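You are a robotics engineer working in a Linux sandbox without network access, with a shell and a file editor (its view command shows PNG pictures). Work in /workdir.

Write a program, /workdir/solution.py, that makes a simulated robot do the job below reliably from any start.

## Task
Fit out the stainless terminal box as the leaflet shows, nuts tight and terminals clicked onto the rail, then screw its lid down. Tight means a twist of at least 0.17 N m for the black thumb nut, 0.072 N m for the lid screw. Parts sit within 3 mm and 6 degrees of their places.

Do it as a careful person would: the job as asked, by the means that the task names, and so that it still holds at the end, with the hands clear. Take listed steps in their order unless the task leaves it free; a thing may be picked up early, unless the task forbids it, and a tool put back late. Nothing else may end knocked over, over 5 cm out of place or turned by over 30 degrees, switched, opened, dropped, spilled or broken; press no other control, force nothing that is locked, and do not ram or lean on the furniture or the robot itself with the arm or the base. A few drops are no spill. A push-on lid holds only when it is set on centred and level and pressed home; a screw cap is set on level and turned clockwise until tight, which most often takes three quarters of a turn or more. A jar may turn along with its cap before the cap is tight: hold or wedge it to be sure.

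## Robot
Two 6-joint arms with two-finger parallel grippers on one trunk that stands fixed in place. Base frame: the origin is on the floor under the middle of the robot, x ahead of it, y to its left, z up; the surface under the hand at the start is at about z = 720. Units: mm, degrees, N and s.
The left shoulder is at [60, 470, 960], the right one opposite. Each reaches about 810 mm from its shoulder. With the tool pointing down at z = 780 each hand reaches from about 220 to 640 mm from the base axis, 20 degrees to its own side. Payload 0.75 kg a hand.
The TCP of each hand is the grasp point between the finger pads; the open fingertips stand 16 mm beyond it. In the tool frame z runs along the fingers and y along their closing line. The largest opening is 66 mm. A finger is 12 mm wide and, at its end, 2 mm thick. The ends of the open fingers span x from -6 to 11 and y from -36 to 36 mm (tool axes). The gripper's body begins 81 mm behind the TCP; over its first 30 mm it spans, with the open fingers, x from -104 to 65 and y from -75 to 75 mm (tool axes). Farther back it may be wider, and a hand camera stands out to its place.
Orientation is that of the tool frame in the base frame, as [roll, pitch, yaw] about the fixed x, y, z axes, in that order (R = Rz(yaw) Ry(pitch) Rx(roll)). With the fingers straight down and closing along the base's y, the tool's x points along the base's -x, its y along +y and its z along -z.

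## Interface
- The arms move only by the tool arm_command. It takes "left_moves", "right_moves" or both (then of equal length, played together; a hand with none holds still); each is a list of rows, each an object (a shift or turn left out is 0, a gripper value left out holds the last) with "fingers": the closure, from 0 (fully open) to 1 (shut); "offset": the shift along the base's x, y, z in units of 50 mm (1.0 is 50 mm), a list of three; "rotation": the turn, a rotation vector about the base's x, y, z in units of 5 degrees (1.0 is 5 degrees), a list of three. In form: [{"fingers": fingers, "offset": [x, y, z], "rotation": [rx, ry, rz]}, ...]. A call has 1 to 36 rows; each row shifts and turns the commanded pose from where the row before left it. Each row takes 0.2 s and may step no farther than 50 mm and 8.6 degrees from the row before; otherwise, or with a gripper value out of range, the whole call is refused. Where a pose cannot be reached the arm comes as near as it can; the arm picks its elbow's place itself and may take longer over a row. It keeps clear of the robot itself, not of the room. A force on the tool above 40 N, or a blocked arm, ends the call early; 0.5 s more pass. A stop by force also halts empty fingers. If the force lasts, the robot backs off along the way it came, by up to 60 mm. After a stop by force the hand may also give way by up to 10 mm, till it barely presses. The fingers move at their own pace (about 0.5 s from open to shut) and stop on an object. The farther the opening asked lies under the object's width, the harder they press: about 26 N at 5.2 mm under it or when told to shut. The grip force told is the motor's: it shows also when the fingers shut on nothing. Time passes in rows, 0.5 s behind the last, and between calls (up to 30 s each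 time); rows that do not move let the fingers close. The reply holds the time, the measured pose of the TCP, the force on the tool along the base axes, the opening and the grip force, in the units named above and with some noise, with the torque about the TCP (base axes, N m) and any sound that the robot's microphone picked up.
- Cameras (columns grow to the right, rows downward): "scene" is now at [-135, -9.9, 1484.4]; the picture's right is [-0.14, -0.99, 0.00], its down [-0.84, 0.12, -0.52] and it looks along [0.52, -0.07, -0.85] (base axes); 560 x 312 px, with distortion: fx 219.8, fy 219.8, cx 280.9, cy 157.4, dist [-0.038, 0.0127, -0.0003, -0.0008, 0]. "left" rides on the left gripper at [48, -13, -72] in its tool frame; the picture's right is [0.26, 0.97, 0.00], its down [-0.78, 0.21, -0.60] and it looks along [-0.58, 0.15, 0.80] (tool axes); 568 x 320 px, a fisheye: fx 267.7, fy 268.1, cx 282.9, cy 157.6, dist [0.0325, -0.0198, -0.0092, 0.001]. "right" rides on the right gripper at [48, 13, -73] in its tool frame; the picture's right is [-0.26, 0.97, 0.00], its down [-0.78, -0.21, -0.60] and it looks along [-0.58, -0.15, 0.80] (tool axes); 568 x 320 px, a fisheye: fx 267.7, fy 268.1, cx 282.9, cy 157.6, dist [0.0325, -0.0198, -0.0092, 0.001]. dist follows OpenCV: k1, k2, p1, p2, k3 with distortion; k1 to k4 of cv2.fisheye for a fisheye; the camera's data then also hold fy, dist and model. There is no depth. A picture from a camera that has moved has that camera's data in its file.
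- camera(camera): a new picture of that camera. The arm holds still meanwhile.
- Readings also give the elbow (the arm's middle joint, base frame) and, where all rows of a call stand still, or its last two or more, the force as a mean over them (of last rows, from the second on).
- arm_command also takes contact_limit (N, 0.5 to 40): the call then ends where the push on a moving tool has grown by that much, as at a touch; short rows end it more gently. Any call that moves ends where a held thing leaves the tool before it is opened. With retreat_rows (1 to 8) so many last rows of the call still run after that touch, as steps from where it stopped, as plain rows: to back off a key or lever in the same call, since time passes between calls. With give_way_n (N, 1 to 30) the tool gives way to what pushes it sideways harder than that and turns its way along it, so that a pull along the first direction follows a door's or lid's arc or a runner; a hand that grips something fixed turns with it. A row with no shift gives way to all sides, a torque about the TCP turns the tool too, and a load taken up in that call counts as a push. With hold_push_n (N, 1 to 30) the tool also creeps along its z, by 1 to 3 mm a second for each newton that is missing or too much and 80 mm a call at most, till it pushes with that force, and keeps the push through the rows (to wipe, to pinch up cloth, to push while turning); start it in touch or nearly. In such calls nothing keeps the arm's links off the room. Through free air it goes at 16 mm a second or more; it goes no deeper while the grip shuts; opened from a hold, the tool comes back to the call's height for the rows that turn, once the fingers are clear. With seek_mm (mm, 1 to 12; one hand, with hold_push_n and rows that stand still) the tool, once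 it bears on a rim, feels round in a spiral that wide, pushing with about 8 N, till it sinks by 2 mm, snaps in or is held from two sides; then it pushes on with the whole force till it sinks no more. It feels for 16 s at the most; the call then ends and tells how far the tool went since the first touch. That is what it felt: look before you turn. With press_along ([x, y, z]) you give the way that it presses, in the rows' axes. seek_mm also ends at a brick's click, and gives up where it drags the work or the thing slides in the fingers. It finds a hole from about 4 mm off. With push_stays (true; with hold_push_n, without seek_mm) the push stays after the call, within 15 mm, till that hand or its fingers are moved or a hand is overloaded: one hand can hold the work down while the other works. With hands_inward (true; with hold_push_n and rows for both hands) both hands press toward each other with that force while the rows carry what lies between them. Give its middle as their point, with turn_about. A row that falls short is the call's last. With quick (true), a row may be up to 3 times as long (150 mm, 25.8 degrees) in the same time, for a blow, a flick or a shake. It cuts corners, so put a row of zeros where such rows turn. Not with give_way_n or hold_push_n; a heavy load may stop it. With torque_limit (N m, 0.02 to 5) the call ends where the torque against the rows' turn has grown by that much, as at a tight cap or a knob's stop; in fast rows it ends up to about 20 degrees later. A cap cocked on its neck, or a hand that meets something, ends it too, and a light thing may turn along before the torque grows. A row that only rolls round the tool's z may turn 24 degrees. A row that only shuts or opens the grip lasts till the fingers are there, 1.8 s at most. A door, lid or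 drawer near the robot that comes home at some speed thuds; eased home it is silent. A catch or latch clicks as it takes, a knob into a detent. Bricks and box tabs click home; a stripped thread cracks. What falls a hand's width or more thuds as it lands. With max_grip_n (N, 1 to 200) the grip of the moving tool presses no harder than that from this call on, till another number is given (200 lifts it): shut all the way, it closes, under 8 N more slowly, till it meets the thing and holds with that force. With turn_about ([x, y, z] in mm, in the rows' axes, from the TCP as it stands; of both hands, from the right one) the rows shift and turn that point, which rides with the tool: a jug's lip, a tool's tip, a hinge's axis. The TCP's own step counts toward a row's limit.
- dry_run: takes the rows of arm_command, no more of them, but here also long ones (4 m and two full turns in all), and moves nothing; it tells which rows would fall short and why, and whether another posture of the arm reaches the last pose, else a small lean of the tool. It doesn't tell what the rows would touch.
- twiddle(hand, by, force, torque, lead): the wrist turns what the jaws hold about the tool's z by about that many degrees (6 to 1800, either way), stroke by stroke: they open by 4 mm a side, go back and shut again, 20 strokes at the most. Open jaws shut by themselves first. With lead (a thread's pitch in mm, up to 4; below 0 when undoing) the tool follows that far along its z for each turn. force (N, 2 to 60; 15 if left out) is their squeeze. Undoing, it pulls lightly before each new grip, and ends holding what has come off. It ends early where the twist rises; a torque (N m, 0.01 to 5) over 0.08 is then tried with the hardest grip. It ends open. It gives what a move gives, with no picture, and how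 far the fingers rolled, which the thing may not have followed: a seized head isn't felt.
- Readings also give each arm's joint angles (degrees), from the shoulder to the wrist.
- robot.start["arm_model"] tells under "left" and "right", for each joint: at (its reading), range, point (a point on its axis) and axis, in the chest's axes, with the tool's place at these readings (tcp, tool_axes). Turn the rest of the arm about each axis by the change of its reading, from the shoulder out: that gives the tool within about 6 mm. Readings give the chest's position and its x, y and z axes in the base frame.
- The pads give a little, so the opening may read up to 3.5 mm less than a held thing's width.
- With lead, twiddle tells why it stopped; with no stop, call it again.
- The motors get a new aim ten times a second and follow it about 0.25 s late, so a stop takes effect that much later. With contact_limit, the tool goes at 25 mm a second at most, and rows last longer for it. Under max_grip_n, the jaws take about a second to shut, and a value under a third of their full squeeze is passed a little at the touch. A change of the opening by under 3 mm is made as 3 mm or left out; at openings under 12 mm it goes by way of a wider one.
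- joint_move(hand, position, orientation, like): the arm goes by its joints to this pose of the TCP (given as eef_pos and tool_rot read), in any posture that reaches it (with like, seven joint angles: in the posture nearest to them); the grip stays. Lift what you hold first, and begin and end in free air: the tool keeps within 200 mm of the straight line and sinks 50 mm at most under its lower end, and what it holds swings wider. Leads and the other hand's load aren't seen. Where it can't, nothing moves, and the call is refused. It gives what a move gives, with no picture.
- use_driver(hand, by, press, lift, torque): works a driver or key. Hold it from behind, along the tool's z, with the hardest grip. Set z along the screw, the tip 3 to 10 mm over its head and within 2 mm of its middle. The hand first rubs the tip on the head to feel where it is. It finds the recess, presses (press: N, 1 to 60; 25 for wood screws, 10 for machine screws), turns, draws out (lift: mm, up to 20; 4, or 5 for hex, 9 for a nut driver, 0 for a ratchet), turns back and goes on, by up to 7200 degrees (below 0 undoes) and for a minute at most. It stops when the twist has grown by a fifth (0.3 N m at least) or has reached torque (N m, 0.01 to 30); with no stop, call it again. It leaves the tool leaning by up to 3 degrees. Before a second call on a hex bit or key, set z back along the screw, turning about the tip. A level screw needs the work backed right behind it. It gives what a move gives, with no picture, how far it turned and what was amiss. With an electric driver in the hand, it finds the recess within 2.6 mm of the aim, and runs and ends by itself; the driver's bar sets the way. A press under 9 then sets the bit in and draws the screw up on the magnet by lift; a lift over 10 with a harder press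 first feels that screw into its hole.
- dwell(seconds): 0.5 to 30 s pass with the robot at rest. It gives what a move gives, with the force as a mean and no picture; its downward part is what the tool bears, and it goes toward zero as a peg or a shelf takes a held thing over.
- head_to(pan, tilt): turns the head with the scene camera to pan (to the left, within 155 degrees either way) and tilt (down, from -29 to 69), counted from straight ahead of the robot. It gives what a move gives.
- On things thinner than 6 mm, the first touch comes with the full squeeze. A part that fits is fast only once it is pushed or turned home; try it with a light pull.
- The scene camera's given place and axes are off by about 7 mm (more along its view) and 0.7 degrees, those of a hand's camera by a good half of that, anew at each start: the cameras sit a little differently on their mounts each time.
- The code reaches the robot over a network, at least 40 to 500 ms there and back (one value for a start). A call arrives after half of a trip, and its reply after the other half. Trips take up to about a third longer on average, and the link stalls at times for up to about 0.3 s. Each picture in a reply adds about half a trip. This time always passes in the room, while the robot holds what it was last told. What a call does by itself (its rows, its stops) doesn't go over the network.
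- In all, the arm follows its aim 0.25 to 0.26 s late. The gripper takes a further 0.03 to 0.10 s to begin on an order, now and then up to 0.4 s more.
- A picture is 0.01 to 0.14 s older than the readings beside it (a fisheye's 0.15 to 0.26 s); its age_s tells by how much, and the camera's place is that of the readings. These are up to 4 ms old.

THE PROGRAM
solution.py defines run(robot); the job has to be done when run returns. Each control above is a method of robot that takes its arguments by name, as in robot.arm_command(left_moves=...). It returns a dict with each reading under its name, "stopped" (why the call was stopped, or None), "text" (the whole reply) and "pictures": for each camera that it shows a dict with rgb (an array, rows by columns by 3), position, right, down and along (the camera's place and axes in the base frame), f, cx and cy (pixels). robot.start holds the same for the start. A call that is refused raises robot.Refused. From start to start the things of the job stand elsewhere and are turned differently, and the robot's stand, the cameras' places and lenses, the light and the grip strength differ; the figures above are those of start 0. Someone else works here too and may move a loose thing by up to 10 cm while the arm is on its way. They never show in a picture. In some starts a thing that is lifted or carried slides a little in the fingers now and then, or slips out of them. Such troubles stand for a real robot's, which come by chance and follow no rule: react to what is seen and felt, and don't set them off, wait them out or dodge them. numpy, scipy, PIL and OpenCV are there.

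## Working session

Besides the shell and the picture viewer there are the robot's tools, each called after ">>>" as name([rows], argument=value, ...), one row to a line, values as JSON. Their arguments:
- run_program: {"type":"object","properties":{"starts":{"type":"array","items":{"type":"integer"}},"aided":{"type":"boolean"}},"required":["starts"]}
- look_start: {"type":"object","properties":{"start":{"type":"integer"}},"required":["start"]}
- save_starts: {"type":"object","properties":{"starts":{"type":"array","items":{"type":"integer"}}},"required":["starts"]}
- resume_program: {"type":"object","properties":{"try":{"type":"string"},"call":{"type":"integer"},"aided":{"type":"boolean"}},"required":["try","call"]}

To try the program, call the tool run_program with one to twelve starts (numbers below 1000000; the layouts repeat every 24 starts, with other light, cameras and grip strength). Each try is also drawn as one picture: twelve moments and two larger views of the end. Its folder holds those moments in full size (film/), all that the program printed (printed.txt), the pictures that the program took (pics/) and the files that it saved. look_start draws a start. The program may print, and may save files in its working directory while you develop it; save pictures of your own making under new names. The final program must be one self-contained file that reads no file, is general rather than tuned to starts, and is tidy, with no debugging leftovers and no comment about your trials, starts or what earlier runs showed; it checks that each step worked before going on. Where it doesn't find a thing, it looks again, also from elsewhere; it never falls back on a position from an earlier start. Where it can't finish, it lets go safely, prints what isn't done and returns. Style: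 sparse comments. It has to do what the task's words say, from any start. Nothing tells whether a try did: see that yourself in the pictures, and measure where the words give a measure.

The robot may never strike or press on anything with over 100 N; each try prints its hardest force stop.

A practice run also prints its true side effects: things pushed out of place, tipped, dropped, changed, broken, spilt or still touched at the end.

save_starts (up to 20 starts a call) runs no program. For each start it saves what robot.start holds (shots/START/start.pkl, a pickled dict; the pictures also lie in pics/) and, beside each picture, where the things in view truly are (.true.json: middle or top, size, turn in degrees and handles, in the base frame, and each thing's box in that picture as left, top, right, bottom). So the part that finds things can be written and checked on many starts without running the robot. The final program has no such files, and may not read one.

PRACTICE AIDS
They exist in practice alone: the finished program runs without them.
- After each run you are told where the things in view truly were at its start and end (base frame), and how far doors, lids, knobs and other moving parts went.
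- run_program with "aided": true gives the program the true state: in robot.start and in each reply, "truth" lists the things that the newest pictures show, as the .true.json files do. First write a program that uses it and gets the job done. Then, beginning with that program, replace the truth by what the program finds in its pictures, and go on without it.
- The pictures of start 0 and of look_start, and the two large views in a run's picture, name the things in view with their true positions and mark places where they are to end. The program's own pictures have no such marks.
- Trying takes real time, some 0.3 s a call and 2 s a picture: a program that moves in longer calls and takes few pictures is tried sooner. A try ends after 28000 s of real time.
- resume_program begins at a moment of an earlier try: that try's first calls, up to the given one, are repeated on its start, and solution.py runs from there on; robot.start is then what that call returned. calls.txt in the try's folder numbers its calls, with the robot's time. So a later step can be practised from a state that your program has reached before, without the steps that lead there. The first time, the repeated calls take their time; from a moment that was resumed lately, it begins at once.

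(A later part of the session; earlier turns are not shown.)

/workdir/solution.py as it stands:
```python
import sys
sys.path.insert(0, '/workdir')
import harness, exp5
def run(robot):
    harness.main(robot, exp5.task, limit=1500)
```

```bash
cd /workdir && python - <<'E'
import pickle,numpy as np
from job import *
for run in ('017_start16','017_start17','017_start9'):
    rec=pickle.load(open(f'runs/{run}/rec.pkl','rb')); out=[]
    for n,side,q0,aim,q,sag,lag,F,M,w,op,load,k in rec:
        if op==0 and k>8 and 5<w<9.5 and abs(aim[5]-q0[5])>50: out.append(f'{n}:{-M[2]:.2f}/{(aim-q)[5]:.1f}/{w}')
    print(run,' '.join(out))
E
grep -E "STEP tight|stroke|STROKE|TROUBLE" runs/018_start21/log.txt | cut -c1-110 | awk '/lim 0.00/{n++; if(n%12)next} {print}' | head -24; grep -E "STEP tight|stroke|STROKE|TROUBLE" runs/018_start16/log.txt runs/018_start10/log.txt -h| cut -c1-110 | head -30; tail -5 runs/017_start16/calls.txt
```

```text
017_start16 75:0.04/0.2/7.8 96:-0.06/0.5/7.8 99:-0.08/0.1/7.8 101:-0.06/0.4/7.8 103:-0.09/0.6/7.8 105:-0.08/0.1/7.8 107:-0.07/0.6/7.8 109:-0.07/0.7/7.8 111:-0.13/0.7/7.8 113:-0.07/0.4/7.8 115:-0.13/1.1/7.8 117:-0.10/1.2/7.8 119:-0.05/0.8/7.8 124:-0.11/1.0/7.8 126:-0.08/0.4/7.8 128:-0.14/1.0/7.8 130:-0.16/0.5/7.8 132:-0.10/0.6/7.8 136:-0.09/0.7/7.8 140:-0.13/0.7/7.8 142:-0.11/0.5/7.8 144:-0.07/0.4/7.8 149:-0.14/0.7/7.8 155:-0.13/0.7/7.8 157:-0.15/0.9/7.8 159:-0.16/0.7/7.8 161:-0.21/0.5/7.8 165:-0.16/0.3/7.8 168:-0.16/0.5/7.8 172:-0.19/0.8/7.8 177:-0.13/0.7/7.5 179:-0.17/0.9/7.8 182:-0.15/0.7/7.8 207:-0.19/0.8/7.8
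017_start17 165:-0.18/0.7/7.9 168:-0.10/0.6/7.6 170:-0.05/0.8/7.6 172:-0.05/0.7/7.9 174:-0.15/0.9/7.6 176:-0.11/0.7/7.6 178:-0.06/0.7/7.9 180:-0.05/0.9/7.6 182:-0.14/0.8/7.9 184:-0.14/0.9/7.9 186:-0.18/0.7/7.9 188:-0.16/0.6/7.9 190:-0.13/0.9/7.9 192:-0.12/0.8/7.9 194:-0.14/0.9/7.9 196:-0.14/0.7/7.3 198:-0.16/0.9/7.9 200:-0.10/0.8/7.9 202:-0.11/0.5/7.9 204:-0.10/0.6/7.9 206:-0.10/0.7/7.9 208:-0.14/0.7/7.9 223:-0.12/0.6/7.6 225:-0.11/0.2/7.6 227:-0.11/0.2/7.6 229:-0.06/0.1/7.6 231:-0.10/0.7/7.6 233:-0.14/0.6/7.6 235:-0.09/0.4/7.6 238:-0.09/0.4/7.6 240:-0.07/0.1/7.6 244:-0.10/0.4/7.6 249:-0.10/0.6/7.9 251:-0.12/0.5/7.6 253:-0.05/0.6/7.6 256:-0.12/0.5/7.6 258:-0.09/0.3/7.9 260:-0.10/0.4/7.9 263:-0.07/0.4/7.6 266:-0.06/0.5/7.3 269:-0.04/0.5/7.3 271:-0.13/0.3/7.6
017_start9 85:0.02/0.1/8.0 119:-0.11/0.3/8.0 124:-0.09/-0.0/8.0 128:-0.08/0.7/8.0 131:-0.09/0.1/8.0 133:-0.06/0.4/8.0 135:-0.07/0.4/8.0 137:-0.09/0.5/8.0 139:-0.06/0.5/8.0 141:-0.10/0.4/8.0 143:-0.06/0.3/8.0 145:-0.08/0.4/8.0 149:-0.09/0.3/7.6 154:-0.15/0.5/7.6 158:-0.12/0.8/8.0 160:-0.09/0.7/7.6 162:-0.07/0.2/7.6 164:-0.10/0.6/7.6 166:-0.16/0.8/7.2 168:-0.16/0.5/8.0 170:-0.08/0.4/7.2 172:-0.14/0.8/8.0 174:-0.08/0.7/7.2 176:-0.09/0.6/7.2 178:-0.12/0.5/7.2 180:-0.17/0.3/7.6 182:-0.10/0.8/7.6 184:-0.14/0.4/7.6 187:-0.00/0.4/6.5 190:-0.03/0.8/6.8 194:-0.13/0.7/8.0 197:-0.16/0.9/8.0 208:-0.11/0.3/7.6 212:-0.10/0.4/7.6 214:-0.12/0.2/7.6 216:-0.13/0.3/7.6 218:-0.12/0.5/8.0 220:-0.11/0.4/7.6 222:-0.12/0.4/7.6 224:-0.12/0.3/7.6 226:-0.14/-0.0/7.6 228:-0.09/0.2/7.6 230:-0.11/0.2/8.0 232:-0.13/0.5/7.6 234:-0.11/-0.2/7.6 236:-0.14/0.3/7.6
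51 191 TROUBLE in pick : the rail is not where it was
107 295 TROUBLE in pick : the fingers missed the rail
119 318 TROUBLE in pick : the fingers missed the rail
129 333 TROUBLE in pick : the fingers missed the rail
129 333 STEP tighten_nut (-78, 0)
150 378  STROKE left cost 5.7 span 36 gcost 0.0 lean -15
182 451    stroke lim 0.00 (True, False) tw -0.069 Mz 0.090 lag6 0.40 w 22.3 at 5/5 low 34.9 back 34.9
209 514    stroke lim 0.00 (True, False) tw -0.061 Mz 0.080 lag6 0.69 w 22.9 at 5/5 low 36.0 back 35.2
233 574    stroke lim 0.00 (True, False) tw -0.086 Mz 0.100 lag6 0.16 w 21.4 at 5/5 low 35.2 back 35.7
262 638    stroke lim 0.00 (True, False) tw -0.084 Mz 0.150 lag6 0.68 w 22.5 at 5/5 low 36.0 back 35.6
288 696    stroke lim 0.15 (True, False) tw -0.102 Mz 0.100 lag6 0.68 w 22.9 at 5/5 low 41.3 back 35.3
292 703    stroke lim 0.15 (True, False) tw -0.107 Mz 0.120 lag6 0.47 w 22.9 at 5/5 low 36.1 back 35.5
295 710    stroke lim 0.15 (True, False) tw -0.077 Mz 0.090 lag6 0.70 w 21.8 at 5/5 low 37.7 back 36.1
301 719    stroke lim 0.15 (True, False) tw -0.118 Mz 0.110 lag6 0.63 w 21.8 at 5/5 low 41.2 back 33.9
305 726    stroke lim 0.15 (True, False) tw -0.114 Mz 0.120 lag6 0.71 w 22.3 at 5/5 low 36.6 back 34.9
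309 733    stroke lim 0.15 (True, False) tw -0.052 Mz 0.080 lag6 0.64 w 22.9 at 5/5 low 34.8 back 34.1
312 739    stroke lim 0.15 (True, False) tw -0.085 Mz 0.100 lag6 0.34 w 22.9 at 5/5 low 34.7 back 35.0
315 745    stroke lim 0.15 (True, False) tw -0.054 Mz 0.040 lag6 0.90 w 21.8 at 5/5 low 47.2 back 34.9
318 752    stroke lim 0.15 (True, False) tw -0.074 Mz 0.100 lag6 0.79 w 21.8 at 5/5 low 41.0 back 35.0
321 759    stroke lim 0.15 (True, False) tw -0.048 Mz 0.080 lag6 0.63 w 22.3 at 5/5 low 35.9 back 35.4
324 766    stroke lim 0.15 (True, False) tw -0.071 Mz 0.090 lag6 0.35 w 22.9 at 5/5 low 35.7 back 35.7
327 772    stroke lim 0.15 (True, False) tw -0.104 Mz 0.150 lag6 0.75 w 22.9 at 5/5 low 35.9 back 34.1
330 778    stroke lim 0.15 (True, False) tw -0.040 Mz 0.090 lag6 0.44 w 21.6 at 5/5 low 35.3 back 35.6
334 786    stroke lim 0.15 (True, False) tw -0.081 Mz 0.110 lag6 1.03 w 21.8 at 5/5 low 39.2 back 42.7
266 569 STEP tighten_screw (-108, 63)
266 569  STROKE left cost 0.8 span 180 gcost 0.0 lean 0
273 599    stroke lim 0.00 (True, False) tw -0.060 Mz 0.060 lag6 0.69 w 7.8 at 24/24 low 77.5 back 77.6
277 614    stroke lim 0.00 (True, False) tw -0.050 Mz 0.050 lag6 0.44 w 7.8 at 24/24 low 77.3 back 77.6
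281 629    stroke lim 0.00 (True, False) tw -0.050 Mz 0.050 lag6 0.51 w 7.8 at 24/24 low 77.6 back 77.4
285 644    stroke lim 0.00 (True, False) tw -0.111 Mz 0.110 lag6 0.53 w 7.8 at 24/24 low 77.5 back 77.6
290 659    stroke lim 0.00 (True, False) tw -0.039 Mz 0.040 lag6 0.01 w 7.8 at 24/24 low 77.7 back 77.6
295 675    stroke lim 0.00 (True, False) tw -0.009 Mz 0.010 lag6 0.27 w 7.8 at 24/24 low 77.5 back 77.5
300 695    stroke lim 0.05 (True, False) tw -0.039 Mz 0.040 lag6 0.06 w 7.8 at 24/24 low 77.5 back 77.7
306 713    stroke lim 0.05 (True, False) tw -0.099 Mz 0.100 lag6 0.03 w 7.8 at 24/24 low 77.5 back 77.6
314 724    stroke lim 0.05 (True, True) tw 0.120 Mz -0.120 lag6 164.72 w 7.8 at 2/24 low 77.4 back 77.7
319 743    stroke lim 0.08 (True, False) tw -0.080 Mz 0.080 lag6 0.75 w 7.8 at 24/24 low 77.6 back 77.6
325 764    stroke lim 0.08 (True, False) tw -0.069 Mz 0.070 lag6 0.15 w 7.8 at 24/24 low 77.3 back 77.5
331 785    stroke lim 0.08 (True, False) tw -0.110 Mz 0.110 lag6 0.51 w 7.8 at 24/24 low 77.6 back 77.6
336 804    stroke lim 0.08 (True, False) tw -0.110 Mz 0.110 lag6 0.13 w 7.8 at 24/24 low 77.5 back 77.7
342 827    stroke lim 0.08 (True, False) tw -0.110 Mz 0.110 lag6 0.38 w 7.8 at 24/24 low 77.4 back 77.6
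343 828 STEP tighten_screw (108, -63)
343 828  STROKE right cost 0.8 span 180 gcost 0.0 lean 0
350 856    stroke lim 0.00 (True, False) tw -0.100 Mz 0.100 lag6 0.19 w 7.8 at 24/24 low 78.2 back 77.4
353 870    stroke lim 0.00 (True, False) tw -0.060 Mz 0.060 lag6 0.58 w 7.8 at 24/24 low 78.3 back 77.4
358 886    stroke lim 0.00 (True, False) tw -0.090 Mz 0.090 lag6 0.69 w 7.8 at 24/24 low 78.0 back 77.5
265 597 STEP tighten_screw (-108, 63)
265 597  STROKE left cost 0.8 span 180 gcost 0.0 lean 0
274 640    stroke lim 0.00 (True, False) tw -0.080 Mz 0.080 lag6 0.45 w 7.8 at 24/24 low 77.0 back 77.2
278 655    stroke lim 0.00 (True, False) tw -0.070 Mz 0.070 lag6 0.70 w 7.8 at 24/24 low 76.9 back 77.2
282 670    stroke lim 0.00 (True, False) tw -0.040 Mz 0.040 lag6 0.48 w 7.8 at 24/24 low 76.8 back 77.1
287 686    stroke lim 0.00 (True, False) tw -0.050 Mz 0.050 lag6 0.51 w 7.8 at 24/24 low 77.0 back 77.0
290 700    stroke lim 0.00 (True, False) tw -0.110 Mz 0.110 lag6 0.30 w 7.8 at 24/24 low 77.1 back 77.1
295 716    stroke lim 0.00 (True, False) tw -0.070 Mz 0.070 lag6 0.26 w 7.8 at 24/24 low 76.8 back 77.0
301 737    stroke lim 0.05 (True, False) tw -0.030 Mz 0.030 lag6 0.02 w 7.8 at 24/24 low 77.0 back 77.1
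206 723.4 s arm_command
207 729.4 s arm_command
208 735.7 s arm_command
209 736.6 s arm_command
210 742.1 s arm_command
```

```bash
cd /workdir && ls; grep -l -E "twiddle|use_driver" runs/*/calls.txt; grep -l -E "twiddle|use_driver" *.py; python - <<'E'
import json,glob
f=sorted(glob.glob('/workdir/shots/0/pics/*scene*.true.json'))[0]; d=json.load(open(f)); t=d['things'] if isinstance(d,dict) else d
for u in t: print({k:v for k,v in u.items() if 'box' not in k})
E
```

```text
__pycache__
a_geom.py
ba.py
ba0.pkl
ba1.pkl
ba2.pkl
build.sh
c1.py
c10.py
c2.py
c3.py
c4.py
c5.py
c6.py
c7.py
c8.py
c9.py
cal1.py
cal2.py
crop.py
d1.pkl
d2.pkl
data.py
dev.py
e1.py
e2.py
e3.py
ed.py
exp.py
exp2.py
exp3.py
exp4.py
exp5.py
f0.py
f1.py
f2.py
f3.py
fing.pkl
g1.py
g2.py
g3.py
h1.py
h2.py
h3.py
harness.py
id1.py
id2.py
id3.py
id4.py
job.py
job_018.py
k1.py
k2.py
k3.py
k4.py
k5.py
kin0.py
leaf.pkl
mont.py
o1.txt
o2.txt
ov.py
p1.py
p1b.py
p1b_a.txt
p1b_b.txt
p1c.py
p2.py
p3.py
p4.py
p5.py
p6.py
p7.py
p8.py
p9.py
pics
r1.py
r2.py
r3.py
rec.py
rp.py
runs
s1.py
s1b.py
s2.py
s3.py
s4.py
s5.py
screws.pkl
shapes0.py
shots
sm.py
smoke.py
solution.py
src
src_017
src_018
st1.pkl
st2.pkl
start0
t1.py
t2.py
t3.py
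t4.py
t5.py
t6.py
t7.py
t8.py
t9.py
tw.py
v
xlib.py
z1.py
z2.py
runs/008_start0/calls.txt
{'name': 'mounting plate', 'centre': [332.0, 290.0, 730.0], 'size': [188.0, 100.0, 21.0], 'yaw': -96.0, 'tilt': 0, 'foot_top_z': [720.0, 741.0]}
{'name': 'terminal rail', 'centre': [292.0, -21.0, 737.0], 'size': [184.0, 35.0, 34.0], 'yaw': -120.0, 'tilt': 0, 'foot_top_z': [720.0, 754.0]}
{'name': 'cable entry', 'centre': [613.0, 12.0, 737.0], 'size': [38.0, 27.0, 34.0], 'yaw': 84.0, 'tilt': 0, 'foot_top_z': [720.0, 754.0]}
{'name': 'cable entry', 'centre': [597.0, -160.0, 737.0], 'size': [38.0, 27.0, 34.0], 'yaw': -101.0, 'tilt': 0, 'foot_top_z': [720.0, 754.0]}
{'name': 'stainless lid', 'centre': [546.0, 254.0, 738.0], 'size': [248.0, 158.0, 37.0], 'yaw': -92.0, 'tilt': 0, 'foot_top_z': [720.0, 757.0]}
{'name': 'black thumb nut', 'centre': [231.0, -281.0, 734.0], 'size': [24.0, 24.0, 28.0], 'yaw': 161.0, 'tilt': 0, 'foot_top_z': [720.0, 748.0]}
{'name': 'black thumb nut', 'centre': [469.0, -269.0, 734.0], 'size': [24.0, 24.0, 28.0], 'yaw': -42.0, 'tilt': 0, 'foot_top_z': [720.0, 748.0]}
{'name': 'green terminal', 'centre': [439.0, -349.0, 726.0], 'size': [12.0, 48.0, 33.0], 'yaw': 27.0, 'tilt': 90, 'foot_top_z': [720.0, 732.0]}
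{'name': 'grey terminal', 'centre': [281.0, -165.0, 726.0], 'size': [12.0, 48.0, 33.0], 'yaw': 86.0, 'tilt': 90, 'foot_top_z': [720.0, 732.0]}
{'name': 'grey terminal', 'centre': [299.0, -256.0, 726.0], 'size': [12.0, 48.0, 33.0], 'yaw': -145.0, 'tilt': 90, 'foot_top_z': [720.0, 732.0]}
{'name': 'grey terminal', 'centre': [212.0, -548.0, 726.0], 'size': [12.0, 48.0, 33.0], 'yaw': -169.0, 'tilt': 90, 'foot_top_z': [720.0, 732.0]}
{'name': 'blue terminal', 'centre': [380.0, -258.0, 726.0], 'size': [12.0, 48.0, 33.0], 'yaw': 166.0, 'tilt': 90, 'foot_top_z': [720.0, 732.0]}
{'name': 'blue terminal', 'centre': [325.0, -349.0, 726.0], 'size': [12.0, 48.0, 33.0], 'yaw': -151.0, 'tilt': 90, 'foot_top_z': [720.0, 732.0]}
{'name': 'fuse terminal', 'centre': [488.0, -517.0, 726.0], 'size': [12.0, 48.0, 33.0], 'yaw': -72.0, 'tilt': 90, 'foot_top_z': [720.0, 732.0]}
{'name': 'green terminal', 'centre': [343.0, -435.0, 726.0], 'size': [12.0, 48.0, 33.0], 'yaw': 135.0, 'tilt': 90, 'foot_top_z': [720.0, 732.0]}
{'name': 'end stop', 'centre': [283.0, -523.0, 726.0], 'size': [12.0, 48.0, 33.0], 'yaw': 142.0, 'tilt': 90, 'foot_top_z': [720.0, 732.0]}
```

View /workdir/runs/018_start16/film.png

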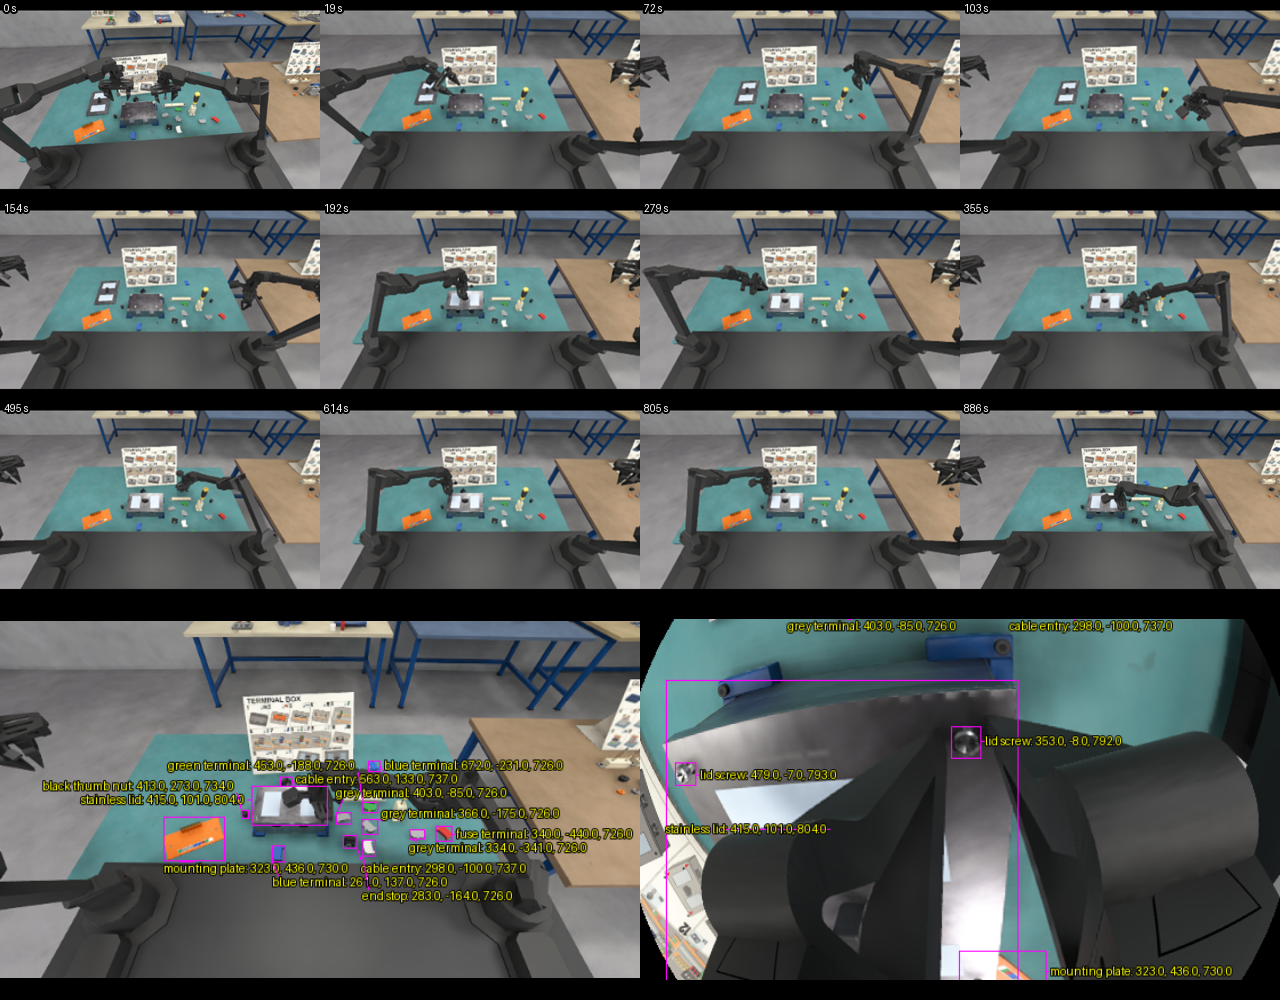

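```bash
cd /workdir; grep -n -i -E "twiddle" -A3 runs/008_start0/printed.txt | cut -c1-500 | head -20; grep -c twiddle runs/008_start0/calls.txt; grep -n twiddle runs/008_start0/solution.py; ls runs/018_start16/state*
```

```text
1
26:    do('tw','twiddle',hand=h,by=360,lead=1,torque=.2)
runs/018_start16/state_126.pkl
runs/018_start16/state_162.pkl
runs/018_start16/state_212.pkl
runs/018_start16/state_264.pkl
runs/018_start16/state_343.pkl
runs/018_start16/state_358.pkl
runs/018_start16/state_45.pkl
runs/018_start16/state_73.pkl
```

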